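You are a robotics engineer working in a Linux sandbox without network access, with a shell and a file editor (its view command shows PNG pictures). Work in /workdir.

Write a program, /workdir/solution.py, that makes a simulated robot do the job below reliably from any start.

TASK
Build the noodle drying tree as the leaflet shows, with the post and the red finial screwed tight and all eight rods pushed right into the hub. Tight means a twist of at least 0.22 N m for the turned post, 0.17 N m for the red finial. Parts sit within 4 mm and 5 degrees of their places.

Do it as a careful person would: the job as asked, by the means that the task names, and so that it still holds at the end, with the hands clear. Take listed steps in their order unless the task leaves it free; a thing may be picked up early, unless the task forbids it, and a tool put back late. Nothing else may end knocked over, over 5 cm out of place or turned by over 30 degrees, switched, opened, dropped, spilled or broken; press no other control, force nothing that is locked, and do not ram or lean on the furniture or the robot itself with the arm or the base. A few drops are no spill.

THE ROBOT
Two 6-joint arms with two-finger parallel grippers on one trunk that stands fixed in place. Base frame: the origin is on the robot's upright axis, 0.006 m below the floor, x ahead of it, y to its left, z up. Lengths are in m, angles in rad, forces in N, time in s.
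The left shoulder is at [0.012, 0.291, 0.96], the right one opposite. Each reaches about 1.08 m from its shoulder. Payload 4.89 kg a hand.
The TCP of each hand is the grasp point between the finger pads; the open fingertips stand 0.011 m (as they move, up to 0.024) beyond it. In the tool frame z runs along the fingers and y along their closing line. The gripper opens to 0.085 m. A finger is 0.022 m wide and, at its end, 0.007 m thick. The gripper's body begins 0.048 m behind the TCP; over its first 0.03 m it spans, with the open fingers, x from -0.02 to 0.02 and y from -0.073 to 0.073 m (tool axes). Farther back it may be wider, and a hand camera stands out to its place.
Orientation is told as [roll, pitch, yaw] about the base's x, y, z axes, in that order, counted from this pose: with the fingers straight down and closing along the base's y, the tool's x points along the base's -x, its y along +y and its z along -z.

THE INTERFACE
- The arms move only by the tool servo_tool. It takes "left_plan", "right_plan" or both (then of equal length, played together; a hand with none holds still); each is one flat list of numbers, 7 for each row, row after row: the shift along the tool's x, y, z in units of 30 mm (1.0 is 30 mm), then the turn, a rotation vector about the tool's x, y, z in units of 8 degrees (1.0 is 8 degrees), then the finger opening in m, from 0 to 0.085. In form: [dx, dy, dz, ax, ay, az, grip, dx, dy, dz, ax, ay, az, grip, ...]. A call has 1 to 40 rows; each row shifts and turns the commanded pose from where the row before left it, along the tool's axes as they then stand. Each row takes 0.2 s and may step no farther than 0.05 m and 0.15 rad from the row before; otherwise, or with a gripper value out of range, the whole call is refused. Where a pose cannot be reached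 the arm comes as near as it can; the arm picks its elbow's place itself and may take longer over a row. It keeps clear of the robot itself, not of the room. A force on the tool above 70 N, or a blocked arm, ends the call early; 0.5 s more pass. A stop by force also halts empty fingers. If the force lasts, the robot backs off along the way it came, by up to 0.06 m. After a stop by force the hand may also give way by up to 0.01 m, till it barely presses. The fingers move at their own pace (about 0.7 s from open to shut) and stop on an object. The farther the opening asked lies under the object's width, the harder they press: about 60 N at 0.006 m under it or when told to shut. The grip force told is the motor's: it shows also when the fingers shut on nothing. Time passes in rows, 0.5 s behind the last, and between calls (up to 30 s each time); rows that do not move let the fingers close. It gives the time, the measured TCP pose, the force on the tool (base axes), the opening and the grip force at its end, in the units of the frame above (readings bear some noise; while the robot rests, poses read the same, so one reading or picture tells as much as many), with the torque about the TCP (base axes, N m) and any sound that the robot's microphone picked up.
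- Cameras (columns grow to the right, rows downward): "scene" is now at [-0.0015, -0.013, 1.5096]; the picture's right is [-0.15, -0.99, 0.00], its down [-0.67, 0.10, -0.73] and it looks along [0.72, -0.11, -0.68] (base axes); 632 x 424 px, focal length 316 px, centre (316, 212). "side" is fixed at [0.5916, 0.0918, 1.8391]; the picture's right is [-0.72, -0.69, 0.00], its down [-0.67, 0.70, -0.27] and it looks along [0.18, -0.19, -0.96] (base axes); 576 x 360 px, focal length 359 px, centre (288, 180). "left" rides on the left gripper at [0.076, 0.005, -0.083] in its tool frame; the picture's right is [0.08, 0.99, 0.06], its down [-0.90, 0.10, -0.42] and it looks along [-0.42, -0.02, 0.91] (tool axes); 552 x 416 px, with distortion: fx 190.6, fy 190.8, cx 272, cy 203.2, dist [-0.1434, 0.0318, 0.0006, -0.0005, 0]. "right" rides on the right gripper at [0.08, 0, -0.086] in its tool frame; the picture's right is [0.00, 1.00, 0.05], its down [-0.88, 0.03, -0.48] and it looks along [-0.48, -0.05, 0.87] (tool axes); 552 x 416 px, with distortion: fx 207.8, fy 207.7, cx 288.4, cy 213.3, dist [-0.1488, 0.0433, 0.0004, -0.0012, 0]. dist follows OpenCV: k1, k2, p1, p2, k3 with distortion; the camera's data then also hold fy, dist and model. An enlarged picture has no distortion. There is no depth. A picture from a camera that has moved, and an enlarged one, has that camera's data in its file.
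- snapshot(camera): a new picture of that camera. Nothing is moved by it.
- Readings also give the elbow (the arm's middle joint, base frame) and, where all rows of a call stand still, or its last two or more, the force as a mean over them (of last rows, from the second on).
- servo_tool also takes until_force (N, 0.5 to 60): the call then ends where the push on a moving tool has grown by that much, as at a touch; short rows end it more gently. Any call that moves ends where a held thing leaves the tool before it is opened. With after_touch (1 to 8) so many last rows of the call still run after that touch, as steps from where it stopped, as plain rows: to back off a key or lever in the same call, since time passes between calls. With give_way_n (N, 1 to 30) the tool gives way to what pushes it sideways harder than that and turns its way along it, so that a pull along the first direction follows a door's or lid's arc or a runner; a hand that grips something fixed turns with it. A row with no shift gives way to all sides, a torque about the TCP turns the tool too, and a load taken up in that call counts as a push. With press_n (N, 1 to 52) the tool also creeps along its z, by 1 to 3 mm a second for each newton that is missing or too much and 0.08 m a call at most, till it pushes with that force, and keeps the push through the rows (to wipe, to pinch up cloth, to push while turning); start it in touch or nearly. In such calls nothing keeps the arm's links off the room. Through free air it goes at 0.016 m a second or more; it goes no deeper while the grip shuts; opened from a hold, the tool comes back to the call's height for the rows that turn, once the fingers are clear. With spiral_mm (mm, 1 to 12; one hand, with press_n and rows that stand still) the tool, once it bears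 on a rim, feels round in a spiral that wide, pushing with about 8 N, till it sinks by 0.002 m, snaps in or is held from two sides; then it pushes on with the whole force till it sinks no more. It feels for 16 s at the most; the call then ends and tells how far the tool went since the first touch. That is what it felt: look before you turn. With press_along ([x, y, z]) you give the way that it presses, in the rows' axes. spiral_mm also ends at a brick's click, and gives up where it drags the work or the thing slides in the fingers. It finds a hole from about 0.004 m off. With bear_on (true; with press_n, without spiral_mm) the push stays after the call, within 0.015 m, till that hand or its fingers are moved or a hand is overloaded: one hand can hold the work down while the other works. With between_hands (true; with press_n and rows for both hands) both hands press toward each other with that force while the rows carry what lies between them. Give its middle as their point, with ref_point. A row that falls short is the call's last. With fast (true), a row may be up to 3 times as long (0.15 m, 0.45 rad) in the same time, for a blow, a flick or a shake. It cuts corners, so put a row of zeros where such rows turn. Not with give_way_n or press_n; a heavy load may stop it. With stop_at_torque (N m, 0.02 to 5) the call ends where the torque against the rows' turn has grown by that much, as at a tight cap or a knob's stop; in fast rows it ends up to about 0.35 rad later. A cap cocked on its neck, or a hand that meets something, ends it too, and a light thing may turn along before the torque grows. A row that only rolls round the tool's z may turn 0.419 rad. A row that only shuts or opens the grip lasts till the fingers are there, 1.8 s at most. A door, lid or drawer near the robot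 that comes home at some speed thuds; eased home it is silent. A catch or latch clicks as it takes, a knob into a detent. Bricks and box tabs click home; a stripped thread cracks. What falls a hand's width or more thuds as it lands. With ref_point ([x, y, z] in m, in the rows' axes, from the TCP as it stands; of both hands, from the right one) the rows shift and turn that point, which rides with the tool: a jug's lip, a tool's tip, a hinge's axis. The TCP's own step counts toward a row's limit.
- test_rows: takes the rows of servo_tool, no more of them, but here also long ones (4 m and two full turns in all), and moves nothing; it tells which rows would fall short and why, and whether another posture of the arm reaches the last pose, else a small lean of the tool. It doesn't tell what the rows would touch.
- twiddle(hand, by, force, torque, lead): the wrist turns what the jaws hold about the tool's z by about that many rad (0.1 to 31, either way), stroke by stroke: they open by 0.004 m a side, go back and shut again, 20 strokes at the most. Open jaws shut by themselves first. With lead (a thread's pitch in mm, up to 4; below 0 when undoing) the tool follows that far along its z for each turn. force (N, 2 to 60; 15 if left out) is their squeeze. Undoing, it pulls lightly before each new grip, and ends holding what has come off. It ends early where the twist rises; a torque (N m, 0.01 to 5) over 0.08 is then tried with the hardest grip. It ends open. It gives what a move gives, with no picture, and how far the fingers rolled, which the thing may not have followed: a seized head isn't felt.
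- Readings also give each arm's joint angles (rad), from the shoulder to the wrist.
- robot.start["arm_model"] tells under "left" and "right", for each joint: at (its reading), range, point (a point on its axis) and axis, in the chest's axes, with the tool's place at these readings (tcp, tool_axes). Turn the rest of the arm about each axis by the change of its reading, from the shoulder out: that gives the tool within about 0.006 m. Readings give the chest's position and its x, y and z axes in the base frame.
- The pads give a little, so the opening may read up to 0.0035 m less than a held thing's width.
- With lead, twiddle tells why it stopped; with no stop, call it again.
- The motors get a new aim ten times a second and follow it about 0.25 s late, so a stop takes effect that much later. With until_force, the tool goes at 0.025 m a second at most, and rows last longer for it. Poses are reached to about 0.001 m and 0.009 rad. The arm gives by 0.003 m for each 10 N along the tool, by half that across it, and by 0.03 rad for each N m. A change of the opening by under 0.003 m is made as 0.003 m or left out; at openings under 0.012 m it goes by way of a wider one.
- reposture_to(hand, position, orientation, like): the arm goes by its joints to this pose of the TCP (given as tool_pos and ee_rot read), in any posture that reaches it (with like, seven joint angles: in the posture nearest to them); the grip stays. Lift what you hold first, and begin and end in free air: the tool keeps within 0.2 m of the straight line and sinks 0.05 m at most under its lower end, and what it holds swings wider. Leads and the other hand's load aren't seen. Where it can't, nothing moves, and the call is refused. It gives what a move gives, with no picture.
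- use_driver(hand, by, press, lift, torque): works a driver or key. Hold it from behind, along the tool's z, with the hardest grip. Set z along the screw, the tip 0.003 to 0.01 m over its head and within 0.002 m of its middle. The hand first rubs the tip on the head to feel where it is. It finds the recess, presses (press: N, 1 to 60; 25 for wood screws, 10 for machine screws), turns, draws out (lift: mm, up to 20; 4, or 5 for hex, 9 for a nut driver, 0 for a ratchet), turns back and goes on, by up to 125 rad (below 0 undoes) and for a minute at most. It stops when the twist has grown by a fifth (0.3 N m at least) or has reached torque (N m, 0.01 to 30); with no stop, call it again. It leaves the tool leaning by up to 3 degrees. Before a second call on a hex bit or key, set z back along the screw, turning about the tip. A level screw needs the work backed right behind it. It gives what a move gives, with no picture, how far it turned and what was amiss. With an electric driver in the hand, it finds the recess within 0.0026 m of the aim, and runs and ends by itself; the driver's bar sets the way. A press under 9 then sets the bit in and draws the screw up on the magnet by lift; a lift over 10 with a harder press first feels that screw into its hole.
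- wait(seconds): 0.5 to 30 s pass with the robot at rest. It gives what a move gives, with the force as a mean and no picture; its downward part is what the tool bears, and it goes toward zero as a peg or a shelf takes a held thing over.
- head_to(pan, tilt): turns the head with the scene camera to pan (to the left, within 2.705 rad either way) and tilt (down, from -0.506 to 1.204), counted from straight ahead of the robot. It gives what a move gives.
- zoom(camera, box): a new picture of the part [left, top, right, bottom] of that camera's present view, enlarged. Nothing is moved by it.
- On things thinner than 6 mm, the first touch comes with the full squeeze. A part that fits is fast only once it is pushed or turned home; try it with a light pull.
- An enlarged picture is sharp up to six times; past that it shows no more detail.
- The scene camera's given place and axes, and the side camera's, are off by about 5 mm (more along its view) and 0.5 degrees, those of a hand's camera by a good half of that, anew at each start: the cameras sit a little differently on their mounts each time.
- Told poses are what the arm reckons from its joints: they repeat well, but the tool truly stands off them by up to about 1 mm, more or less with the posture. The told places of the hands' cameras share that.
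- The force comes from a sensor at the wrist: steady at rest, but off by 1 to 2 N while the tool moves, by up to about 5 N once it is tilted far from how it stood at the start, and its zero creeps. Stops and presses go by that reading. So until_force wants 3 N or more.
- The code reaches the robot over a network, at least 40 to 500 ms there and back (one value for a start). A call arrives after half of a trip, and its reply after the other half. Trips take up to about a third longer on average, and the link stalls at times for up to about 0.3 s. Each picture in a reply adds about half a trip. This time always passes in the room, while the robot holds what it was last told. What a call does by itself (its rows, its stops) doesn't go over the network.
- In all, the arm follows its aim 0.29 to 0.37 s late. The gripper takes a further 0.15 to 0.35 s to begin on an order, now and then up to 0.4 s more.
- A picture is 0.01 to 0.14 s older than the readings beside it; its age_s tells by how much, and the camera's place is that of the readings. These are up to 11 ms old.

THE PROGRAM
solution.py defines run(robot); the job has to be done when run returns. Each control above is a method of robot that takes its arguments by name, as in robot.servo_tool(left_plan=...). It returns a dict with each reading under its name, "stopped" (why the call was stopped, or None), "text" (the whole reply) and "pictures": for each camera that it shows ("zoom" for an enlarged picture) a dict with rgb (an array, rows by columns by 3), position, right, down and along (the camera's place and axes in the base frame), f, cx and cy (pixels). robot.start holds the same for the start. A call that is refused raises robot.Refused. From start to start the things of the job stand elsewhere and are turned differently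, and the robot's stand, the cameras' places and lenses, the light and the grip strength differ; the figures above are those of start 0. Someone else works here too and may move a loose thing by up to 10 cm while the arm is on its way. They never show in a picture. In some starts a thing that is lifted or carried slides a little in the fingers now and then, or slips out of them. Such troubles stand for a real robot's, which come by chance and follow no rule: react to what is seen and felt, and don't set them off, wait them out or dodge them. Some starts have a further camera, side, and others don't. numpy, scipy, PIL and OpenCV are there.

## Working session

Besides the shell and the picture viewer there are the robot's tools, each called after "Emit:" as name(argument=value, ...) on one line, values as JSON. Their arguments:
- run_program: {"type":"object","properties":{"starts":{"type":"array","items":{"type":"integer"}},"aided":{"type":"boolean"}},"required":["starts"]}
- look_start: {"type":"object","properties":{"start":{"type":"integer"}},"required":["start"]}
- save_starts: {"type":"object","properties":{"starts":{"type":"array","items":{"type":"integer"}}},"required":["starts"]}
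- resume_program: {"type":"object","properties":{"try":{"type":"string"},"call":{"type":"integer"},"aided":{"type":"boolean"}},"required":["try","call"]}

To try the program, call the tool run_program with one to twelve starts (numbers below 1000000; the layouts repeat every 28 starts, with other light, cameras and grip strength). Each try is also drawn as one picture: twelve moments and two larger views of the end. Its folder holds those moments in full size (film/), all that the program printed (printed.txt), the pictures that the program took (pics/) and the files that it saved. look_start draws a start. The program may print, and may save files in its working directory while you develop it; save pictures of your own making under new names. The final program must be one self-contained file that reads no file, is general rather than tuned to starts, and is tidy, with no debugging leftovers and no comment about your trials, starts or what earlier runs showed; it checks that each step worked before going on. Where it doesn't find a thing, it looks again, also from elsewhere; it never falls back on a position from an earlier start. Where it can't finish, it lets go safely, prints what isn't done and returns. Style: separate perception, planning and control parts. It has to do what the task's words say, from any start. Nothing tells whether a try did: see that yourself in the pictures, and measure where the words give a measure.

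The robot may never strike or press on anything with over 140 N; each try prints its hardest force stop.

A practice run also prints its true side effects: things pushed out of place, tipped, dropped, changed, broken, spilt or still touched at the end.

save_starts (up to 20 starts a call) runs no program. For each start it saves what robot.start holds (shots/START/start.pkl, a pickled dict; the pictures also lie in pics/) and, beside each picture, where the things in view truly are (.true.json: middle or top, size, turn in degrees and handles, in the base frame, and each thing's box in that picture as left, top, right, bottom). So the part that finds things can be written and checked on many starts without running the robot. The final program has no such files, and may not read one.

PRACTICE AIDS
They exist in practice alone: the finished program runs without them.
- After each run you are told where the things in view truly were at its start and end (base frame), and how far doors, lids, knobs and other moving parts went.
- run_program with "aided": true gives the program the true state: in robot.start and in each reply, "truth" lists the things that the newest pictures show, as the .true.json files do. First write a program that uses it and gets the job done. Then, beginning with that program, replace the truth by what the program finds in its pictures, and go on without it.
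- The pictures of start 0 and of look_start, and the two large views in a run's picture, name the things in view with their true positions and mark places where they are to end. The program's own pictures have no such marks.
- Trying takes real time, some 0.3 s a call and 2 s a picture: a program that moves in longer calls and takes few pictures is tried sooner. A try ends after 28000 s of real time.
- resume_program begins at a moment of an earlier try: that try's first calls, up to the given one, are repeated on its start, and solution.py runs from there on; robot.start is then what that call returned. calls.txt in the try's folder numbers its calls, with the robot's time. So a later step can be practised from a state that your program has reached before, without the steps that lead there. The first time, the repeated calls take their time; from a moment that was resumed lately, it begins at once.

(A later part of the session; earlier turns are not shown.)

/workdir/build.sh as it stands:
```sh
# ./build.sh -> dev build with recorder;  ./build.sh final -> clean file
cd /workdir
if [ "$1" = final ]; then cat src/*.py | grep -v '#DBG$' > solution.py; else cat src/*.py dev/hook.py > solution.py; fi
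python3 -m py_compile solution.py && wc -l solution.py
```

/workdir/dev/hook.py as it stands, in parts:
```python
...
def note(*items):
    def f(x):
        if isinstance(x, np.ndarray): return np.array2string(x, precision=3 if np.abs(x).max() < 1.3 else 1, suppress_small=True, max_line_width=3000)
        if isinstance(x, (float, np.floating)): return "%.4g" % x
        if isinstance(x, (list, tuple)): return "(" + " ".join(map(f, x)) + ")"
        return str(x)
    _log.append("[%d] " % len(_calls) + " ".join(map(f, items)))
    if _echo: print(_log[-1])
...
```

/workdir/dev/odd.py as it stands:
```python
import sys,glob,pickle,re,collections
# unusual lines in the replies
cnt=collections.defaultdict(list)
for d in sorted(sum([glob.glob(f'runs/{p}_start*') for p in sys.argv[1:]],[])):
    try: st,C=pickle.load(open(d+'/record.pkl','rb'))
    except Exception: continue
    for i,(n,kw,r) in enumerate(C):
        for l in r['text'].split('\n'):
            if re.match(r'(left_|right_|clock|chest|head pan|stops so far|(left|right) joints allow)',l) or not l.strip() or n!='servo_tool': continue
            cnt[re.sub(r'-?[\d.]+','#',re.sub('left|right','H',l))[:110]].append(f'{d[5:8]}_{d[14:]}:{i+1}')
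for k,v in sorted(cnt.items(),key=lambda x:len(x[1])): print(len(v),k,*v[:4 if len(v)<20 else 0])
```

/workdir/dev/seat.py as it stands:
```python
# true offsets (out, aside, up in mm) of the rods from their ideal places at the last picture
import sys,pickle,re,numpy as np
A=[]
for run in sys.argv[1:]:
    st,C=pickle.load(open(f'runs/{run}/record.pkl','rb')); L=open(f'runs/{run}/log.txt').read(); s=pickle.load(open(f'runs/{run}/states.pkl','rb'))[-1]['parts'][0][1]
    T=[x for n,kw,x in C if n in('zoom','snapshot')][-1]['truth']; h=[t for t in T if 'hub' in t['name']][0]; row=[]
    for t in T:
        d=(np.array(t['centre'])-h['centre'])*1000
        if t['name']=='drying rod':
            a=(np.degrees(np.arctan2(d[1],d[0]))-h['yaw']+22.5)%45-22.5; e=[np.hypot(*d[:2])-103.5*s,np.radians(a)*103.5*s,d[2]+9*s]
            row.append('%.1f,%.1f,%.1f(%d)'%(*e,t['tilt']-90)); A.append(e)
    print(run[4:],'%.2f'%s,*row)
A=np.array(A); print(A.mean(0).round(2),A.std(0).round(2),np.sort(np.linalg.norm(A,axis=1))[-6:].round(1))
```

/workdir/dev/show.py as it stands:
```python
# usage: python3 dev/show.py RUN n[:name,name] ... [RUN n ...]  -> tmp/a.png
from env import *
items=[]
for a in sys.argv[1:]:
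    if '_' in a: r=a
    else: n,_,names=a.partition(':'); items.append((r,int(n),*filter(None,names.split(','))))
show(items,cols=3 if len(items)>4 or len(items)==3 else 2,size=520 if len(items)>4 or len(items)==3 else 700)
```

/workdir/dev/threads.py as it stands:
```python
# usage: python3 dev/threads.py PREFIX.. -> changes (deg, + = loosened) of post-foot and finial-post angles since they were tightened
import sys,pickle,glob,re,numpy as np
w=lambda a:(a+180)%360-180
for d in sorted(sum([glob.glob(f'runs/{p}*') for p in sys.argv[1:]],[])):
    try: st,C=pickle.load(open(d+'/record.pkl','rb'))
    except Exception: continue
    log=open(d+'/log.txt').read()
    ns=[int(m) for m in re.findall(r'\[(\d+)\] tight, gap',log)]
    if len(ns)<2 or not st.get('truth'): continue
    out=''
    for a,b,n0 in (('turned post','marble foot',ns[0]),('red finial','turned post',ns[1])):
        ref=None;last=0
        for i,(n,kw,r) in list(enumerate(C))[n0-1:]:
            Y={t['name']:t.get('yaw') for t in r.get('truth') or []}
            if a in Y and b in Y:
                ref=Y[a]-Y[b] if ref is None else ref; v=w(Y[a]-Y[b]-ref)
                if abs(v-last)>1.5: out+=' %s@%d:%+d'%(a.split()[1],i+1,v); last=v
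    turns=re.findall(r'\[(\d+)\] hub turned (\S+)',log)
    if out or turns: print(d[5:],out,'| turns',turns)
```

```bash
cd /workdir && cat > dev/chaos3.py <<'E'

# ---- development: strong extra colour casts, gains and grain ----
class _Tinted:
    def __init__(s, robot):
        s.robot, s.start, s.Refused = robot, robot.start, robot.Refused
        s.rng = np.random.default_rng(int(robot.start["pictures"]["scene"]["rgb"].sum()))
        s.tint = {c: np.exp(0.11 * np.cos(s.rng.uniform(0, 6.28) + np.arange(3) * 2.094) + s.rng.uniform(-0.3, 0.2)) for c in ("scene", "left", "right")}
        note("TINT", *s.tint.values())
    def __getattr__(s, name):
        def call(**kw):
            r = getattr(s.robot, name)(**kw)
            if "camera" in kw:
                for p in r["pictures"].values():
                    p["rgb"] = np.clip(p["rgb"] * s.tint[kw["camera"]] + s.rng.normal(0, 1.5, p["rgb"].shape), 0, 255).astype(np.uint8)
            return r
        return call
_plain = run
def run(robot): _plain(_Tinted(robot))
E
./build.sh && cat dev/chaos3.py >> solution.py; cat dev/sum.sh
```

```text
2198 solution.py
#!/bin/bash
# usage: dev/sum.sh RUNPREFIX -> troubles, narrow routes, twists of all its starts
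cd /workdir; for d in runs/$1_start*; do f=$d/log.txt; echo "== ${d#runs/} s=$(grep -o 'survey [0-9.]*' $f | cut -c8-) lean $(grep -c lean $f) turns $(grep -c 'hub turned' $f) twists $(grep twists $f | sed -E 's/.*\[(.*)\].*/\1/' | awk '{printf "%s(%s %s %s) ",NF,$(NF-2),$(NF-1),$NF}')"; grep -h "TROUBLE\|OUT OF\|CRASH" $f | sed 's/stopped in row.*hand): //' | cut -c1-100 | head -${2:-8}; grep route $f | awk -F'[][]' '$2>2{n=split($4,a," ");m=0;for(i=1;i<=n;i++)if(a[i]+0>m)m=a[i]+0; if(m>5)printf "route@%s:%s ",$2,m}END{print ""}' | grep .; done
```

Emit:
run_program(starts=[22,48,49,50,51,52,53,54,55,21], aided=true)

```text
start 22: the program ran to its end; ended at 953 s after 455 calls; force stops 0; side effects: none; picture: runs/040_start22/film.png
truly, at the start (base frame, m): marble foot middle [0.674, 0.025, 0.749], turned -40.0 degrees; eight-sided hub middle [0.864, -0.177, 0.756], turned -95.0 degrees; drying rod middle [0.899, 0.407, 0.758], turned 89.0 degrees; drying rod middle [0.898, 0.366, 0.758], turned 89.0 degrees; drying rod middle [0.898, 0.322, 0.758], turned 89.0 degrees; drying rod middle [0.897, 0.279, 0.758], turned 89.0 degrees; drying rod middle [0.679, -0.293, 0.758], turned 90.0 degrees; drying rod middle [0.679, -0.336, 0.758], turned 90.0 degrees; drying rod middle [0.68, -0.378, 0.758], turned 90.0 degrees; drying rod middle [0.68, -0.421, 0.758], turned 90.0 degrees; turned post middle [0.949, 0.062, 0.752], turned 126.0 degrees; red finial middle [0.687, -0.147, 0.749], turned -28.0 degrees; rod rest middle [0.679, -0.356, 0.747], turned -90.0 degrees
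truly, at the end (base frame, m): marble foot middle [0.674, 0.025, 0.749], turned -40.0 degrees; eight-sided hub middle [0.674, 0.025, 0.935], turned 34.0 degrees; drying rod middle [0.73, -0.058, 0.924], turned 34.0 degrees; drying rod middle [0.655, -0.074, 0.924], turned -11.0 degrees; drying rod middle [0.59, -0.031, 0.924], turned -56.0 degrees; drying rod middle [0.772, 0.006, 0.924], turned 80.0 degrees; drying rod middle [0.756, 0.082, 0.924], turned 125.0 degrees; drying rod middle [0.692, 0.124, 0.924], turned 170.0 degrees; drying rod middle [0.617, 0.108, 0.923], turned -145.0 degrees; drying rod middle [0.575, 0.044, 0.924], turned -100.0 degrees; turned post middle [0.674, 0.025, 0.86], turned -104.0 degrees; red finial middle [0.674, 0.025, 0.97], turned 52.0 degrees
The noodle drying tree is built.
calls 455 cpu 79 MB 388

start 48: the program ran to its end; ended at 1117 s after 500 calls; force stops 0; side effects: none; picture: runs/040_start48/film.png
truly, at the start (base frame, m): marble foot middle [0.804, 0.24, 0.754], turned 98.0 degrees; eight-sided hub middle [1.003, 0.077, 0.761], turned 95.0 degrees; drying rod middle [0.882, 0.673, 0.763], turned 70.0 degrees; drying rod middle [0.868, 0.633, 0.763], turned 70.0 degrees; drying rod middle [0.853, 0.592, 0.763], turned 70.0 degrees; drying rod middle [0.839, 0.551, 0.763], turned -110.0 degrees; drying rod middle [0.861, -0.046, 0.763], turned 102.0 degrees; drying rod middle [0.881, -0.105, 0.763], turned 101.0 degrees; drying rod middle [0.879, -0.131, 0.763], turned 102.0 degrees; drying rod middle [0.888, -0.173, 0.763], turned 102.0 degrees; turned post middle [1.042, 0.432, 0.757], turned 22.0 degrees; red finial middle [0.88, 0.04, 0.754], turned 27.0 degrees; tonic water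 can middle [0.688, 0.514, 0.797], turned 28.0 degrees; rod rest middle [0.861, 0.613, 0.752], turned -110.0 degrees; post block middle [0.977, 0.394, 0.751], turned -76.0 degrees
truly, at the end (base frame, m): marble foot middle [0.804, 0.24, 0.754], turned 98.0 degrees; eight-sided hub middle [0.804, 0.24, 0.943], turned -17.0 degrees; drying rod middle [0.706, 0.27, 0.932], turned -107.0 degrees; drying rod middle [0.754, 0.33, 0.932], turned 29.0 degrees; drying rod middle [0.903, 0.211, 0.932], turned -106.0 degrees; drying rod middle [0.894, 0.29, 0.932], turned 120.0 degrees; drying rod middle [0.714, 0.191, 0.932], turned -62.0 degrees; drying rod middle [0.854, 0.15, 0.932], turned 28.0 degrees; drying rod middle [0.776, 0.142, 0.932], turned -16.0 degrees; drying rod middle [0.832, 0.339, 0.932], turned 166.0 degrees; turned post middle [0.804, 0.24, 0.867], turned -11.0 degrees; red finial middle [0.804, 0.24, 0.98], turned 53.0 degrees
The noodle drying tree is built.
calls 500 cpu 107 MB 383

start 49: the program ran to its end; ended at 1171 s after 474 calls; force stops 0; side effects: none; picture: runs/040_start49/film.png
truly, at the start (base frame, m): marble foot middle [0.707, 0.233, 0.753], turned 31.0 degrees; eight-sided hub middle [0.917, 0.211, 0.759], turned -30.0 degrees; drying rod middle [0.749, 0.711, 0.761], turned 126.0 degrees; drying rod middle [0.775, 0.676, 0.761], turned 126.0 degrees; drying rod middle [0.79, 0.637, 0.761], turned 126.0 degrees; drying rod middle [0.825, 0.609, 0.761], turned 126.0 degrees; drying rod middle [0.834, -0.034, 0.761], turned 126.0 degrees; drying rod middle [0.858, -0.068, 0.761], turned 126.0 degrees; drying rod middle [0.882, -0.102, 0.761], turned 126.0 degrees; drying rod middle [0.907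, -0.136, 0.761], turned 126.0 degrees; turned post middle [0.845, 0.436, 0.756], turned -28.0 degrees; red finial middle [0.771, 0.055, 0.753], turned -79.0 degrees; post block middle [0.795, 0.473, 0.75], turned -127.0 degrees; caster sugar pack middle [0.527, 0.691, 0.823], turned 98.0 degrees; rod rest middle [0.87, -0.084, 0.75], turned -54.0 degrees
truly, at the end (base frame, m): marble foot middle [0.707, 0.233, 0.753], turned 30.0 degrees; eight-sided hub middle [0.707, 0.233, 0.935], turned -122.0 degrees; drying rod middle [0.655, 0.148, 0.924], turned -31.0 degrees; drying rod middle [0.79, 0.18, 0.924], turned 58.0 degrees; drying rod middle [0.759, 0.317, 0.924], turned 149.0 degrees; drying rod middle [0.803, 0.254, 0.924], turned 103.0 degrees; drying rod middle [0.729, 0.137, 0.924], turned 14.0 degrees; drying rod middle [0.61, 0.211, 0.924], turned -77.0 degrees; drying rod middle [0.623, 0.287, 0.924], turned -123.0 degrees; drying rod middle [0.685, 0.33, 0.924], turned -166.0 degrees; turned post middle [0.707, 0.233, 0.861], turned 171.0 degrees; red finial middle [0.707, 0.233, 0.97], turned 155.0 degrees
The noodle drying tree is built.
calls 474 cpu 69 MB 385

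start 50: the program ran to its end; ended at 974 s after 460 calls; force stops 0; side effects: none; picture: runs/040_start50/film.png
truly, at the start (base frame, m): marble foot middle [0.674, 0.025, 0.749], turned -40.0 degrees; eight-sided hub middle [0.864, -0.177, 0.756], turned -95.0 degrees; drying rod middle [0.899, 0.407, 0.758], turned 89.0 degrees; drying rod middle [0.898, 0.366, 0.758], turned 89.0 degrees; drying rod middle [0.898, 0.322, 0.758], turned 89.0 degrees; drying rod middle [0.897, 0.279, 0.758], turned 89.0 degrees; drying rod middle [0.679, -0.293, 0.758], turned 90.0 degrees; drying rod middle [0.679, -0.336, 0.758], turned 90.0 degrees; drying rod middle [0.68, -0.378, 0.758], turned 90.0 degrees; drying rod middle [0.68, -0.421, 0.758], turned 90.0 degrees; turned post middle [0.958, 0.059, 0.752], turned 121.0 degrees; red finial middle [0.687, -0.147, 0.749], turned -28.0 degrees; post block middle [0.895, 0.136, 0.773], turned -93.0 degrees; rod rest middle [0.68, -0.356, 0.747], turned -90.0 degrees; rod rest middle [0.898, 0.344, 0.747], turned -91.0 degrees
truly, at the end (base frame, m): marble foot middle [0.674, 0.026, 0.749], turned -40.0 degrees; eight-sided hub middle [0.674, 0.026, 0.935], turned 23.0 degrees; drying rod middle [0.713, -0.067, 0.924], turned 23.0 degrees; drying rod middle [0.636, -0.068, 0.923], turned -22.0 degrees; drying rod middle [0.767, -0.012, 0.924], turned 68.0 degrees; drying rod middle [0.581, -0.014, 0.924], turned -67.0 degrees; drying rod middle [0.766, 0.065, 0.924], turned 113.0 degrees; drying rod middle [0.712, 0.119, 0.923], turned 159.0 degrees; drying rod middle [0.634, 0.118, 0.924], turned -156.0 degrees; drying rod middle [0.581, 0.064, 0.924], turned -111.0 degrees; turned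 post middle [0.674, 0.026, 0.86], turned -104.0 degrees; red finial middle [0.674, 0.026, 0.97], turned 122.0 degrees
The noodle drying tree is built.
calls 460 cpu 80 MB 408

start 51: the program ran to its end; ended at 936 s after 460 calls; force stops 0; side effects: none; picture: runs/040_start51/film.png
truly, at the start (base frame, m): marble foot middle [0.756, 0.25, 0.746], turned -151.0 degrees; eight-sided hub middle [0.845, 0.019, 0.753], turned -11.0 degrees; drying rod middle [0.759, 0.577, 0.755], turned 129.0 degrees; drying rod middle [0.787, 0.542, 0.755], turned 129.0 degrees; drying rod middle [0.816, 0.507, 0.755], turned 129.0 degrees; drying rod middle [0.845, 0.471, 0.755], turned 129.0 degrees; drying rod middle [0.841, -0.128, 0.755], turned 96.0 degrees; drying rod middle [0.845, -0.173, 0.755], turned 96.0 degrees; drying rod middle [0.85, -0.218, 0.755], turned 96.0 degrees; drying rod middle [0.855, -0.264, 0.755], turned 96.0 degrees; turned post middle [0.976, 0.248, 0.75], turned -56.0 degrees; red finial middle [0.76, -0.031, 0.746], turned 36.0 degrees; rod rest middle [0.848, -0.195, 0.743], turned -84.0 degrees
truly, at the end (base frame, m): marble foot middle [0.756, 0.249, 0.746], turned -151.0 degrees; eight-sided hub middle [0.756, 0.25, 0.945], turned -43.0 degrees; drying rod middle [0.836, 0.177, 0.933], turned 48.0 degrees; drying rod middle [0.865, 0.253, 0.933], turned 92.0 degrees; drying rod middle [0.83, 0.329, 0.933], turned 137.0 degrees; drying rod middle [0.751, 0.358, 0.933], turned -176.0 degrees; drying rod middle [0.678, 0.324, 0.933], turned -132.0 degrees; drying rod middle [0.683, 0.17, 0.933], turned -42.0 degrees; drying rod middle [0.649, 0.246, 0.934], turned -88.0 degrees; drying rod middle [0.761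, 0.142, 0.933], turned 2.0 degrees; turned post middle [0.756, 0.249, 0.864], turned 110.0 degrees; red finial middle [0.756, 0.249, 0.983], turned -59.0 degrees
The noodle drying tree is built.
calls 460 cpu 74 MB 389

start 52: the program ran to its end; ended at 1326 s after 629 calls; force stops 0; side effects: none; picture: runs/040_start52/film.png
truly, at the start (base frame, m): marble foot middle [0.864, 0.127, 0.757], turned -74.0 degrees; eight-sided hub middle [0.926, -0.027, 0.764], turned -55.0 degrees; drying rod middle [0.634, 0.524, 0.766], turned 136.0 degrees; drying rod middle [0.666, 0.493, 0.766], turned 136.0 degrees; drying rod middle [0.699, 0.462, 0.766], turned 136.0 degrees; drying rod middle [0.731, 0.43, 0.766], turned 136.0 degrees; drying rod middle [0.762, -0.186, 0.766], turned 113.0 degrees; drying rod middle [0.779, -0.228, 0.766], turned 113.0 degrees; drying rod middle [0.797, -0.269, 0.766], turned 113.0 degrees; drying rod middle [0.814, -0.311, 0.766], turned 113.0 degrees; turned post middle [0.911, 0.333, 0.761], turned -64.0 degrees; red finial middle [0.662, -0.095, 0.757], turned 107.0 degrees; tonic water can middle [0.7, 0.246, 0.799], turned 67.0 degrees; rod rest middle [0.682, 0.478, 0.754], turned -44.0 degrees; post block middle [0.843, 0.32, 0.754], turned -62.0 degrees; rod rest middle [0.788, -0.248, 0.754], turned -67.0 degrees
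truly, at the end (base frame, m): marble foot middle [0.864, 0.127, 0.757], turned -74.0 degrees; eight-sided hub middle [0.864, 0.127, 0.954], turned -142.0 degrees; drying rod middle [0.93, 0.043, 0.942], turned 38.0 degrees; drying rod middle [0.971, 0.116, 0.942], turned 84.0 degrees; drying rod middle [0.878, 0.233, 0.942], turned 173.0 degrees; drying rod middle [0.798, 0.211, 0.942], turned 38.0 degrees; drying rod middle [0.948, 0.194, 0.942], turned 130.0 degrees; drying rod middle [0.758, 0.139, 0.942], turned -96.0 degrees; drying rod middle [0.781, 0.06, 0.942], turned -50.0 degrees; drying rod middle [0.85, 0.021, 0.943], turned -8.0 degrees; turned post middle [0.864, 0.127, 0.874], turned -24.0 degrees; red finial middle [0.864, 0.127, 0.992], turned 52.0 degrees
The noodle drying tree is built.
calls 629 cpu 92 MB 385

start 53: the program ran to its end; ended at 1183 s after 472 calls; force stops 0; side effects: none; picture: runs/040_start53/film.png
truly, at the start (base frame, m): marble foot middle [0.725, 0.207, 0.749], turned 82.0 degrees; eight-sided hub middle [0.887, 0.065, 0.757], turned 158.0 degrees; drying rod middle [0.812, 0.528, 0.759], turned 69.0 degrees; drying rod middle [0.795, 0.485, 0.759], turned 69.0 degrees; drying rod middle [0.779, 0.443, 0.759], turned 69.0 degrees; drying rod middle [0.763, 0.4, 0.759], turned 69.0 degrees; drying rod middle [0.933, -0.124, 0.759], turned 71.0 degrees; drying rod middle [0.918, -0.167, 0.759], turned 71.0 degrees; drying rod middle [0.904, -0.21, 0.759], turned 71.0 degrees; drying rod middle [0.889, -0.254, 0.759], turned 71.0 degrees; turned post middle [1.023, 0.265, 0.753], turned -86.0 degrees; red finial middle [0.749, 0.015, 0.749], turned 99.0 degrees; rod rest middle [0.788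, 0.465, 0.747], turned -111.0 degrees; rod rest middle [0.911, -0.187, 0.747], turned -109.0 degrees
truly, at the end (base frame, m): marble foot middle [0.725, 0.207, 0.749], turned 82.0 degrees; eight-sided hub middle [0.725, 0.207, 0.949], turned -137.0 degrees; drying rod middle [0.721, 0.099, 0.938], turned -2.0 degrees; drying rod middle [0.805, 0.28, 0.937], turned 133.0 degrees; drying rod middle [0.834, 0.202, 0.938], turned -93.0 degrees; drying rod middle [0.8, 0.128, 0.937], turned 44.0 degrees; drying rod middle [0.728, 0.315, 0.938], turned -179.0 degrees; drying rod middle [0.651, 0.286, 0.938], turned -136.0 degrees; drying rod middle [0.617, 0.211, 0.937], turned -92.0 degrees; drying rod middle [0.646, 0.134, 0.938], turned -46.0 degrees; turned post middle [0.725, 0.207, 0.868], turned 88.0 degrees; red finial middle [0.725, 0.207, 0.988], turned -100.0 degrees
The noodle drying tree is built.
calls 472 cpu 77 MB 375

start 54: the program ran to its end; ended at 939 s after 425 calls; force stops 0; side effects: none; picture: runs/040_start54/film.png
truly, at the start (base frame, m): marble foot middle [0.714, 0.22, 0.762], turned -105.0 degrees; eight-sided hub middle [0.943, 0.148, 0.769], turned -53.0 degrees; drying rod middle [0.804, 0.674, 0.771], turned 61.0 degrees; drying rod middle [0.783, 0.636, 0.771], turned 61.0 degrees; drying rod middle [0.763, 0.598, 0.771], turned 61.0 degrees; drying rod middle [0.742, 0.56, 0.771], turned -119.0 degrees; drying rod middle [0.854, -0.035, 0.771], turned 89.0 degrees; drying rod middle [0.853, -0.078, 0.771], turned 89.0 degrees; drying rod middle [0.852, -0.121, 0.771], turned 89.0 degrees; drying rod middle [0.851, -0.164, 0.771], turned 89.0 degrees; turned post middle [0.766, 0.359, 0.766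], turned -53.0 degrees; red finial middle [0.779, 0.086, 0.762], turned -165.0 degrees; tonic water can middle [0.539, 0.371, 0.805], turned -54.0 degrees; rod rest middle [0.853, -0.099, 0.759], turned -91.0 degrees; post block middle [0.825, 0.415, 0.759], turned -67.0 degrees; rod rest middle [0.773, 0.618, 0.759], turned -119.0 degrees
truly, at the end (base frame, m): marble foot middle [0.714, 0.22, 0.762], turned -105.0 degrees; eight-sided hub middle [0.714, 0.22, 0.95], turned -85.0 degrees; drying rod middle [0.815, 0.228, 0.938], turned -86.0 degrees; drying rod middle [0.78, 0.298, 0.939], turned -41.0 degrees; drying rod middle [0.705, 0.322, 0.939], turned 5.0 degrees; drying rod middle [0.637, 0.287, 0.939], turned -130.0 degrees; drying rod middle [0.647, 0.143, 0.939], turned -40.0 degrees; drying rod middle [0.722, 0.119, 0.939], turned 5.0 degrees; drying rod middle [0.791, 0.154, 0.939], turned 49.0 degrees; drying rod middle [0.612, 0.212, 0.939], turned -85.0 degrees; turned post middle [0.714, 0.22, 0.874], turned 60.0 degrees; red finial middle [0.714, 0.22, 0.986], turned 65.0 degrees; tonic water can middle [0.539, 0.371, 0.805], turned -54.0 degrees
The noodle drying tree is built.
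calls 425 cpu 68 MB 382

start 55: the program ran to its end; ended at 1023 s after 464 calls; force stops 0; side effects: none; picture: runs/040_start55/film.png
truly, at the start (base frame, m): marble foot middle [0.873, 0.366, 0.753], turned -74.0 degrees; eight-sided hub middle [0.915, 0.161, 0.759], turned 4.0 degrees; drying rod middle [0.722, 0.595, 0.761], turned 94.0 degrees; drying rod middle [0.725, 0.553, 0.761], turned 94.0 degrees; drying rod middle [0.728, 0.511, 0.761], turned 94.0 degrees; drying rod middle [0.731, 0.471, 0.761], turned 94.0 degrees; drying rod middle [0.775, 0.139, 0.761], turned 92.0 degrees; drying rod middle [0.777, 0.097, 0.761], turned 92.0 degrees; drying rod middle [0.779, 0.055, 0.761], turned 92.0 degrees; drying rod middle [0.78, 0.012, 0.761], turned 92.0 degrees; turned post middle [0.957, 0.545, 0.756], turned 62.0 degrees; red finial middle [0.683, 0.219, 0.753], turned -144.0 degrees; rod rest middle [0.727, 0.533, 0.75], turned -86.0 degrees; rod rest middle [0.778, 0.077, 0.75], turned -88.0 degrees; long life milk carton middle [0.873, -0.121, 0.823], turned 120.0 degrees
truly, at the end (base frame, m): marble foot middle [0.873, 0.366, 0.753], turned -74.0 degrees; eight-sided hub middle [0.873, 0.366, 0.938], turned -125.0 degrees; drying rod middle [0.774, 0.349, 0.927], turned -79.0 degrees; drying rod middle [0.955, 0.308, 0.927], turned 54.0 degrees; drying rod middle [0.889, 0.267, 0.927], turned 9.0 degrees; drying rod middle [0.815, 0.284, 0.927], turned -35.0 degrees; drying rod middle [0.972, 0.383, 0.927], turned 101.0 degrees; drying rod middle [0.932, 0.447, 0.927], turned 144.0 degrees; drying rod middle [0.855, 0.465, 0.927], turned -170.0 degrees; drying rod middle [0.791, 0.424, 0.927], turned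 -125.0 degrees; turned post middle [0.873, 0.366, 0.863], turned -125.0 degrees; red finial middle [0.873, 0.366, 0.974], turned 0.0 degrees
The noodle drying tree is built.
calls 464 cpu 71 MB 387

start 21: the program ran to its end; ended at 1060 s after 476 calls; force stops 0; side effects: none; picture: runs/040_start21/film.png
truly, at the start (base frame, m): marble foot middle [0.707, 0.233, 0.753], turned 31.0 degrees; eight-sided hub middle [0.917, 0.211, 0.759], turned -30.0 degrees; drying rod middle [0.749, 0.711, 0.761], turned 126.0 degrees; drying rod middle [0.775, 0.676, 0.761], turned 126.0 degrees; drying rod middle [0.79, 0.637, 0.761], turned 126.0 degrees; drying rod middle [0.825, 0.609, 0.761], turned 126.0 degrees; drying rod middle [0.834, -0.034, 0.761], turned 126.0 degrees; drying rod middle [0.858, -0.068, 0.761], turned 126.0 degrees; drying rod middle [0.882, -0.102, 0.761], turned 126.0 degrees; drying rod middle [0.907, -0.136, 0.761], turned 126.0 degrees; turned post middle [0.846, 0.436, 0.756], turned -27.0 degrees; red finial middle [0.771, 0.055, 0.753], turned -79.0 degrees; post block middle [0.794, 0.473, 0.75], turned -126.0 degrees; rod rest middle [0.87, -0.084, 0.75], turned -54.0 degrees; caster sugar pack middle [0.527, 0.691, 0.823], turned 98.0 degrees; rod rest middle [0.787, 0.66, 0.75], turned -54.0 degrees
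truly, at the end (base frame, m): marble foot middle [0.706, 0.234, 0.753], turned 30.0 degrees; eight-sided hub middle [0.707, 0.234, 0.935], turned -42.0 degrees; drying rod middle [0.608, 0.229, 0.924], turned 93.0 degrees; drying rod middle [0.633, 0.3, 0.925], turned -131.0 degrees; drying rod middle [0.701, 0.333, 0.925], turned -176.0 degrees; drying rod middle [0.773, 0.307, 0.924], turned 138.0 degrees; drying rod middle [0.805, 0.239, 0.924], turned 93.0 degrees; drying rod middle [0.781, 0.168, 0.924], turned 49.0 degrees; drying rod middle [0.712, 0.135, 0.924], turned 4.0 degrees; drying rod middle [0.641, 0.159, 0.924], turned -40.0 degrees; turned post middle [0.706, 0.234, 0.861], turned 171.0 degrees; red finial middle [0.706, 0.234, 0.97], turned 40.0 degrees
The noodle drying tree is built.
calls 476 cpu 107 MB 398
```

```bash
cd /workdir && dev/sum.sh 040; python3 dev/odd.py 040 | head -20; python3 dev/threads.py 040; python3 dev/seat.py $(ls runs | grep ^040) | cut -c1-200; awk '{print}' runs/037_start21/calls.txt | wc -l
```

```text
== 040_start21 s=0.9492 lean 0 turns 0 twists 24(0.23 0.23 0.37) 26(0.14 0.28 0.33) 
[144] TROUBLE the hub is not seen in the left hand
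== 040_start22 s=0.9642 lean 0 turns 0 twists 31(0.28 0.29 0.58) 24(0.12 0.13 0.34) 
== 040_start48 s=0.9809 lean 0 turns 1 twists 29(0.23 0.22 0.37) 26(0.19 0.19 0.41) 
== 040_start49 s=0.9489 lean 5 turns 0 twists 17(0.17 0.17 0.47) 15(0.1 0.28 0.46) 
== 040_start50 s=0.9641 lean 0 turns 0 twists 33(0.23 0.22 0.41) 30(0.2 0.2 0.49) 
== 040_start51 s=1.034 lean 2 turns 0 twists 29(0.24 0.28 0.51) 18(0.16 0.25 0.47) 
== 040_start52 s=1.024 lean 6 turns 1 twists 36(0.33 0.44 0.45) 28(0.22 0.21 0.48) 
[418] TROUBLE the rod did not go in
[456] TROUBLE the rod did not go in
== 040_start53 s=1.04 lean 0 turns 0 twists 21(0.15 0.16 0.43) 24(0.23 0.21 0.4) 
== 040_start54 s=0.9759 lean 0 turns 0 twists 27(0.23 0.24 0.45) 12(0.11 0.29 0.51) 
route@265:53 
== 040_start55 s=0.9659 lean 0 turns 0 twists 35(0.29 0.27 0.43) 19(0.13 0.14 0.44) 
1 stopped in row # (H hand): the held thing H the tool; the commanded pose is now the measured one 040_21:142
3 the H tool went since the first touch: [#, #, #] 040_49:164 040_53:169 040_55:88
3 stopped in row # (H hand): it sank and bears again, or is held from two sides; the commanded pose is now the m 040_49:164 040_53:169 040_55:88
20 stopped in row # (H hand): the torque grew by the amount asked; the commanded pose is now the measured one
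318 stopped in row # (H hand): the force on the tool changed by as much as was asked; the commanded pose now lies 
040_start48  | turns [('413', '-1.571')]
040_start52  | turns [('482', '-2.356')]
040_start53  post@224:+7 post@234:+5 post@238:+3 post@241:+1 | turns []
start21 0.95 0.9,-0.2,-2.5(-2) 0.9,0.5,-1.5(1) 0.9,0.8,-1.5(2) 0.2,-0.2,-2.5(2) -0.1,-0.1,-2.5(2) 0.9,0.5,-2.5(2) 0.9,-0.2,-2.5(2) 1.7,1.1,-2.5(2)
start22 0.96 0.3,0.0,-2.3(2) 1.0,0.2,-2.3(2) 1.2,-0.5,-2.3(2) 0.0,0.0,-2.3(2) 0.1,1.4,-2.3(2) 0.8,1.2,-2.3(2) 0.9,0.8,-3.3(2) 1.0,0.2,-2.3(2)
start48 0.98 1.0,-0.0,-2.2(2) 1.4,1.9,-2.2(-2) 1.6,1.2,-2.2(-2) 1.4,1.9,-2.2(2) 1.0,1.0,-2.2(2) 1.4,1.9,-2.2(2) 0.4,1.9,-2.2(2) 1.4,2.1,-2.2(2)
start49 0.95 1.4,0.9,-2.5(2) 0.3,-1.0,-2.5(2) 0.6,0.4,-2.5(2) 0.1,-1.1,-2.5(2) 0.3,-0.2,-2.5(2) 1.3,-0.4,-2.5(2) 1.6,-1.3,-2.5(2) 1.3,-0.4,-2.5(2)
start50 0.96 1.1,-0.4,-2.3(2) 1.6,-0.0,-3.3(2) 0.7,-0.4,-2.3(2) 1.5,0.5,-2.3(2) 0.1,-0.0,-2.3(2) 0.7,-0.4,-3.3(2) 0.5,0.9,-2.3(2) 0.7,-0.4,-2.3(2)
start51 1.03 1.3,1.2,-2.7(2) 2.0,-0.8,-2.7(2) 1.2,-0.2,-2.7(2) 1.1,1.2,-2.7(2) 0.5,-0.9,-2.7(2) 1.3,1.2,-2.7(2) 0.0,0.3,-1.7(1) 1.1,1.2,-2.7(2)
start52 1.02 0.9,0.3,-2.8(2) 1.6,2.1,-2.8(2) 0.9,-1.0,-2.8(2) 0.9,0.3,-2.8(-2) 1.5,1.1,-2.8(2) 0.7,1.0,-2.8(2) 0.7,1.7,-2.8(2) 0.9,-1.0,-1.8(2)
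start53 1.04 0.5,-0.2,-1.6(2) 0.7,-1.2,-2.6(2) 1.5,-1.2,-1.6(-2) 1.3,1.0,-2.6(2) 0.4,0.8,-1.6(1) 0.6,0.2,-1.6(1) 0.5,-0.2,-2.6(2) -0.1,-0.5,-1.6(2)
start54 0.98 0.3,-0.8,-3.2(-2) 1.2,-0.4,-2.2(-2) 1.4,0.1,-2.2(-2) 1.1,-1.8,-2.2(2) 1.1,-1.8,-2.2(2) 0.3,-0.8,-2.2(1) 0.4,-1.1,-2.2(2) 1.3,-0.9,-2.2(2)
start55 0.97 0.5,-0.4,-2.3(2) 0.5,-0.5,-2.3(2) 0.3,-1.4,-2.3(2) 0.5,-0.5,-2.3(2) 0.5,-0.4,-2.3(2) 0.2,-1.9,-2.3(2) 0.7,0.5,-2.3(2) 0.5,-0.5,-2.3(2)
[ 0.84  0.1  -2.38] [0.48 0.96 0.38] [3.3 3.4 3.4 3.5 3.7 3.8]
442
```

View /workdir/runs/037_start21/film.png

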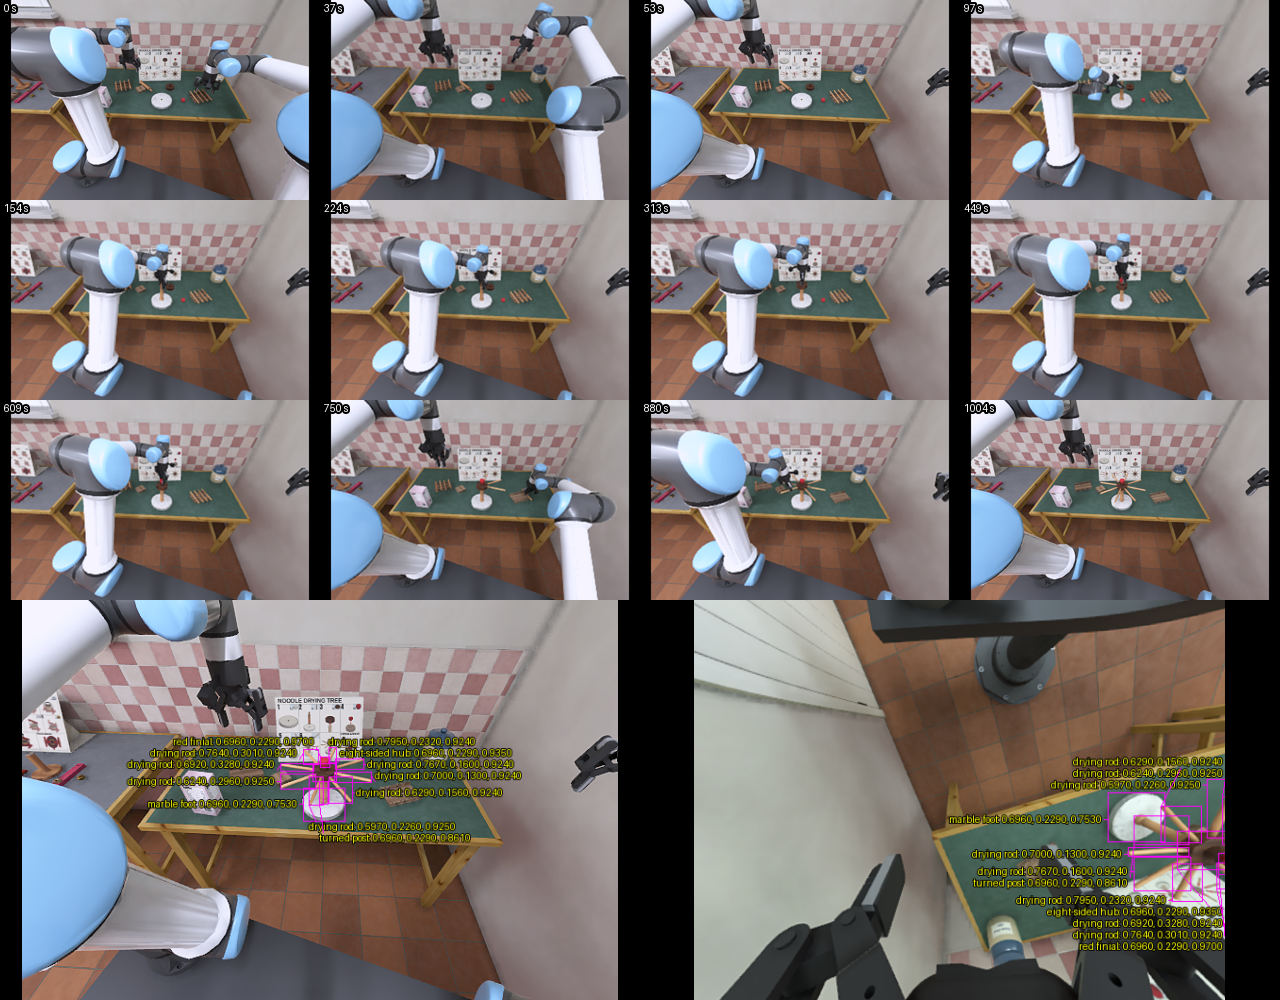

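```bash
cd /workdir && dev/lg 040_start54 255 275 170; cat dev/near.py | head -20; python3 dev/near.py 040_start54 264 265 266
```

```text
[255] tight, gap left 0.001572
[255] ===== pushing rod 1 in 595.4
[255] rod costs [0.482 0.446]
[255] take rod left cost 0.4458 at [-0.015 -0.    -0.002] [0.991 0.    0.131] tool [-0.112  0.061 -0.992]
[257] lying rod 1 [ 0.514  0.954 -0.004]
[259] reach left [ 0.512  0.953 -0.004] [-0.476  0.279  0.365] None
[260] closed -0.0004107 65.7 [-0.1  0.1  1.3]
[262] held rod 0.9831 [0.673 0.394 0.211] [-0.    -0.002  0.002]
[262] mounting cost -0.1918 [-0.099  0.082 -0.992]
[264] tree [1.  nan 0.9] [ 0.051  0.254 -0.496]
[265] held rod 0.9218 [-0.113 -0.089 -0.127] [0.    0.    0.001]
[265] route left (0 38 1) [ 0. 53.] 79
[269] joint [0.929 0.985 0.956 0.958] [-0.218  0.078  0.225] [-0.276  0.111  0.024] [-0.004 -0.004 -0.001]
[271] push [0.582 0.241 0.275] [-1.5  0.6  0.4] True
[272] push [ 0.564 -0.053  0.161] [-1.4  0.8  0.1] True
[275] ===== pushing rod 2 in 647
[275] rod costs [0.507 0.446]
[275] take rod left cost 0.4459 at [-0.015 -0.    -0.002] [0.991 0.    0.131] tool [-0.113  0.061 -0.992]
# usage: python3 dev/near.py RUN n... -> after call n: nearest believed things to each arm's balls (mm)
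import sys; sys.path.insert(0,'dev')
from env import *
for n in map(int,sys.argv[2:]):
    j=state(sys.argv[1],n); b=j.bench
    for h in HANDS:
        B=j.rig.balls(h); B=np.concatenate([B]+[moved(b.where(p),p.shape.balls) for p in b.parts if p.carrier==h]); out=[('table',b.table.distance(B[:,:3])-B[:,3])]
        out+=[(p.shape.name+str(i),p.shape.distance(apply(inverse(b.where(p)),B[:,:3]))-B[:,3]) for i,p in enumerate(b.parts) if p.carrier!=h]
        out=[f'{k} {d.min()*1000:.0f} ball{d.argmin()}{np.round(apply(inverse(j.rig.tools[h]),B[d.argmin(),:3])*1000)}' for k,d in sorted(out,key=lambda o:o[1].min())[:4] if d.min()<.03]
        if out: print(n,h,'F',j.rig.force(h),'M',j.rig.reply[h+'_moment'],*out,sep=' | ')
264 | left | F | [0.1 0.4 0.2] | M | [-0.06, 0.02, 0.0] | finial3 28 ball49[77.  1.  5.]
265 | left | F | [0.1 0.4 0.2] | M | [-0.06, 0.02, 0.0] | finial3 28 ball49[77.  0.  5.]
```

```bash
cd /workdir && dev/lg 040_start52 385 500 150 | grep -v "closed\|reach \|lying" | head -80; python3 dev/vs.py 040_start52 | cut -c1-200
```

```text
[385] push [ 0.3  0.4 24. ] [-0.4  0.7 -1.5] True
[386] push [0.31  0.399 0.494] [ 0.4  0.  -1.6] True
[387] push [0.31  0.399 0.494] [ 0.2 -0.7 -1.4] True
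[390] ===== pushing rod 7 in 859.8
[390] rod costs [4.2]
[391] take rod left cost 4.198 at [-0.017  0.006 -0.023] [ 0.868 -0.316  0.383] tool [ 0.477 -0.143 -0.868]
[398] held rod 0.9901 [-0.445 -0.275  0.067] [0.002 0.008 0.003]
[398] mounting cost 1.326 [ 0.31  -0.691 -0.653]
[400] tree [0.963 0.926 0.96 ] [ 0.188 -1.079  0.548]
[401] held rod 0.94 [ 0.481  0.163 -0.347] [-0.002  0.001 -0.002]
[404] joint [0.83  0.647 0.936 0.955] [ 1.249 -0.159 -0.568] [0.141 0.133 0.024] [0.002 0.003 0.003]
[405] held rod 0.8358 [ 0.876  0.004 -0.809] [ 0.001 -0.     0.004]
[408] joint [0.612 0.966 0.933 0.955] [ 3.4 -1.1 -0.9] [-0.242 -0.062 -0.167] [0.001 0.006 0.004]
[409] held rod 0.8474 [ 3.6 -0.4 -2.2] [ 0.003 -0.002  0.005]
[412] joint [0.599 0.958 0.978 0.955] [ 4.5 -0.4 -0.4] [0.03  0.126 0.237] [0.003 0.005 0.003]
[414] push [-0.2 -0.5  3.9] [-0.9 -2.  -0.7] True
[415] push [-0.3 -0.5  3.9] [-0.6 -2.2  0.2] True
[416] lean -3.721 [0.007 0.056 0.2  ]
[418] TROUBLE the rod did not go in
[418] mounting cost 13.73 [ 0.636 -0.179 -0.75 ]
[420] tree [1.    0.912 0.974] [ 0.523  0.168 -0.188]
[421] held rod 0.9381 [ 3.  -0.3 -1.2] [ 0.003 -0.003  0.006]
[424] joint [0.7 nan 0.9 1. ] [ 5.7  2.8 -2.3] [-0.176 -0.055  0.275] [ 0.002 -0.002  0.009]
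[428] push [-0.   0.2 27.1] [ 3.3  3.3 -1.5] True
[429] push [-0.1  0.3 28.1] [ 3.6  3.8 -1. ] True
[430] lean 0.7288 [ 0.361 -0.434  0.1  ]
[433] push [-0.1  0.3 28.3] [ 2.8  3.1 -1.7] True
[434] push [ 0.2  0.5 28. ] [ 3.1  3.1 -1.4] True
[435] lean 0.8435 [ 0.549 -0.661  0.2  ]
[438] push [-0.9  1.1 22.7] [ 3.1  1.7 -3.1] True
[439] push [-1.4  2.  17.1] [-4.3 -0.9 -2.3] True
[440] push [-0.8  1.3 17.1] [-1.8 -1.2 -3.5] True
[441] lean 6.594 [ 0.1 -0.1 -5.3]
[444] push [-0.4  1.5 15.5] [-3.  -1.1 -0.9] True
[445] push [-0.3  1.1 14.9] [-2.9 -0.9 -0.4] True
[446] push [-0.3  0.9 13.6] [-2.6 -0.5 -1. ] True
[447] push [-0.1  0.8 13.2] [-2.2 -0.6 -0.2] True
[448] lean 6.299 [ 0.1 -0.2 -1.8]
[451] push [ 0.8  0.7 12.3] [-3.1 -0.9  0.5] True
[452] push [0.4 0.3 6.6] [-3.3 -0.7  0.1] True
[453] push [0.5 0.1 6.4] [-1.5  0.1  0.3] True
[454] lean 5.199 [-0.1    0.121  0.4  ]
[456] TROUBLE the rod did not go in
[463] inspect [0.955 0.995 0.966 0.974] [0.865 0.127 0.758]
[463] offsets 0.0/-0.0 0.0/0.0 0.2/-0.2 0.4/1.8 -1.2/2.4 0.2/1.4 -0.5/1.5 -2.0/1.3 -0.7/1.5
[463] mounting cost 4.393 [ 0.285 -0.65  -0.704]
[465] tree [1.    0.988 0.914] [ 0.701 -0.641  1.098]
[466] held rod 0.9487 [ 4.8 -0.2 -5.7] [ 0.002 -0.016  0.004]
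[469] joint [0.725 0.951 0.978 0.983] [ 2.2 -0.1 -0. ] [-0.131 -0.408 -0.05 ] [0.001 0.003 0.004]
[471] push [-0.4  0.6  1.6] [-0.3 -1.4  0.9] True
[472] push [-0.2  0.5  1.6] [-0.1 -1.2  0. ] True
[475] ===== pushing rod 8 in 1004
[475] rod costs [7.]
[475] turn costs [ 4.1 12.6  0.8  0.8  0.7  0.7]
[475] turn -2.356 left 1.134
[477] tree [0.962 0.993 0.961 0.724] [-0.192  0.954 -0.958]
[482] hub turned -2.356 [-0.6 -0.5  0.1]
[484] push [ 0.5 -1.6 -1.3] [ 0.5  1.3 -0.1] True
[485] push [ 0.5 -1.2 -1.3] [0.4 1.3 0. ] True
[489] take rod right cost 0.6808 at [-0.015 -0.    -0.   ] [1. 0. 0.] tool [ 0.002  0.001 -1.   ]
[496] held rod 0.9529 [ 0.319 -0.094  0.581] [0.    0.008 0.002]
[496] mounting cost 0.05921 [ 0.254 -0.053 -0.966]
[498] tree [0.9 nan 0.9] [-0.188 -0.64   0.356]
[499] held rod 0.9419 [-0.245  0.216  0.656] [-0.     0.001  0.   ]
040_start52
283 hub [ 0.  -0.2 -0.1] yaw -0.1 rod [-0.5 -0.3  0.2] tip up 0.5 tilt 90 span 16 brg 80 [ 0.169  0.039 -0.084]
302 hub [-0.3 -0.6  0.3] yaw -0.2 rod [-0.1 -0.   0.8] tip up 0.5 tilt 90 span 15 brg 125 [-0.237  0.166  0.186]
322 hub [0.4 0.4 0.2] yaw 0.1 rod [-0.9  0.5 -1.2] tip up -0.3 tilt 90 span 18 brg 170 [-0.429 -0.449  0.804]
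342 hub [ 0.1 -0.8  0.6] yaw 0.4 rod [-0.4 -0.5  0. ] tip up 0.8 tilt 91 span 16 brg -145 [-0.374 -0.401  0.313]
361 hub [ 0.5 -0.6  0.2] yaw 0.2 rod [-0.5 -1.2  0.6] tip up 0.7 tilt 90 span 17 brg -98 [ 0.037 -0.013  0.355]
383 hub [ 0.2  0.5 -0.4] yaw 0.2 rod [ 0.4 -0.1 -0.4] tip up -1.0 tilt 89 span 18 brg -52 [0.31  0.399 0.494]
404 hub [ 0.5 -0.4  0.2] yaw -0.1 rod [ 0.5 -0.6  0. ] tip up 0.2 tilt 90 span 18 brg -7 
408 hub [ 0.3 -0.5  0. ] yaw -0.1 rod [ 3.2 -0.9 -0.6] tip up 0.4 tilt 90 span 18 brg -7 [-0.3 -0.5  3.9]
412 hub [ 0.3 -0.4  0.3] yaw -0.0 rod [ 3.3 -1.5 -0.4] tip up 0.4 tilt 90 span 18 brg -7 [-0.3 -0.5  3.9]
424 hub [ 0.7 -0.3  0.3] yaw -0.3 rod [ 6.2  2.5 -2.6] tip up -0.3 tilt 90 span 17 brg 40 [-0.1  0.3 28.3]
469 hub [ 0.6 -1.   0.2] yaw -0.1 rod [ 1.9 -1.  -0.2] tip up 0.5 tilt 90 span 18 brg -9 [-0.2  0.5  1.6]
502 hub [-0.  -0.5 -0.1] yaw 0.5 rod [-0.2  0.2  0.1] tip up -0.2 tilt 90 span 14 brg -98 [ 0.637 -0.611 -0.072]
```

```bash
cd /workdir && grep TINT runs/040_start52/log.txt; python3 dev/show.py 040_start52 402 403 406 407 422 423
```

```text
[0] TINT [0.885 1.038 0.876] [0.975 1.035 0.859] [1.125 1.147 0.964]Traceback (most recent call last):
  File "/workdir/dev/show.py", line 7, in <module>
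    show(items,cols=3 if len(items)>4 or len(items)==3 else 2,size=520 if len(items)>4 or len(items)==3 else 700)
    ~~~~^^^^^^^^^^^^^^^^^^^^^^^^^^^^^^^^^^^^^^^^^^^^^^^^^^^^^^^^^^^^^^^^^^^^^^^^^^^^^^^^^^^^^^^^^^^^^^^^^^^^^^^^^
  File "/workdir/dev/env.py", line 63, in show
    v,j=shot(run,n); ims.append(draw(v,[p for p in j.bench.parts if not p.lost and (not names or p.shape.name in names) and v.frames(apply(p.where(v.tools),p.shape.mesh)).any()],crop,size))
        ~~~~^^^^^^^
  File "/workdir/dev/env.py", line 57, in shot
    v=View(list(r['pictures'].values())[0],j.rig.lenses[kw['camera']],j.rig.tools,np.concatenate([j.rig.balls(h) for h in HANDS]))
           ~~~~~~~~~~~~~~~~~~~~~~~~~~~~^^^
IndexError: list index out of range
```

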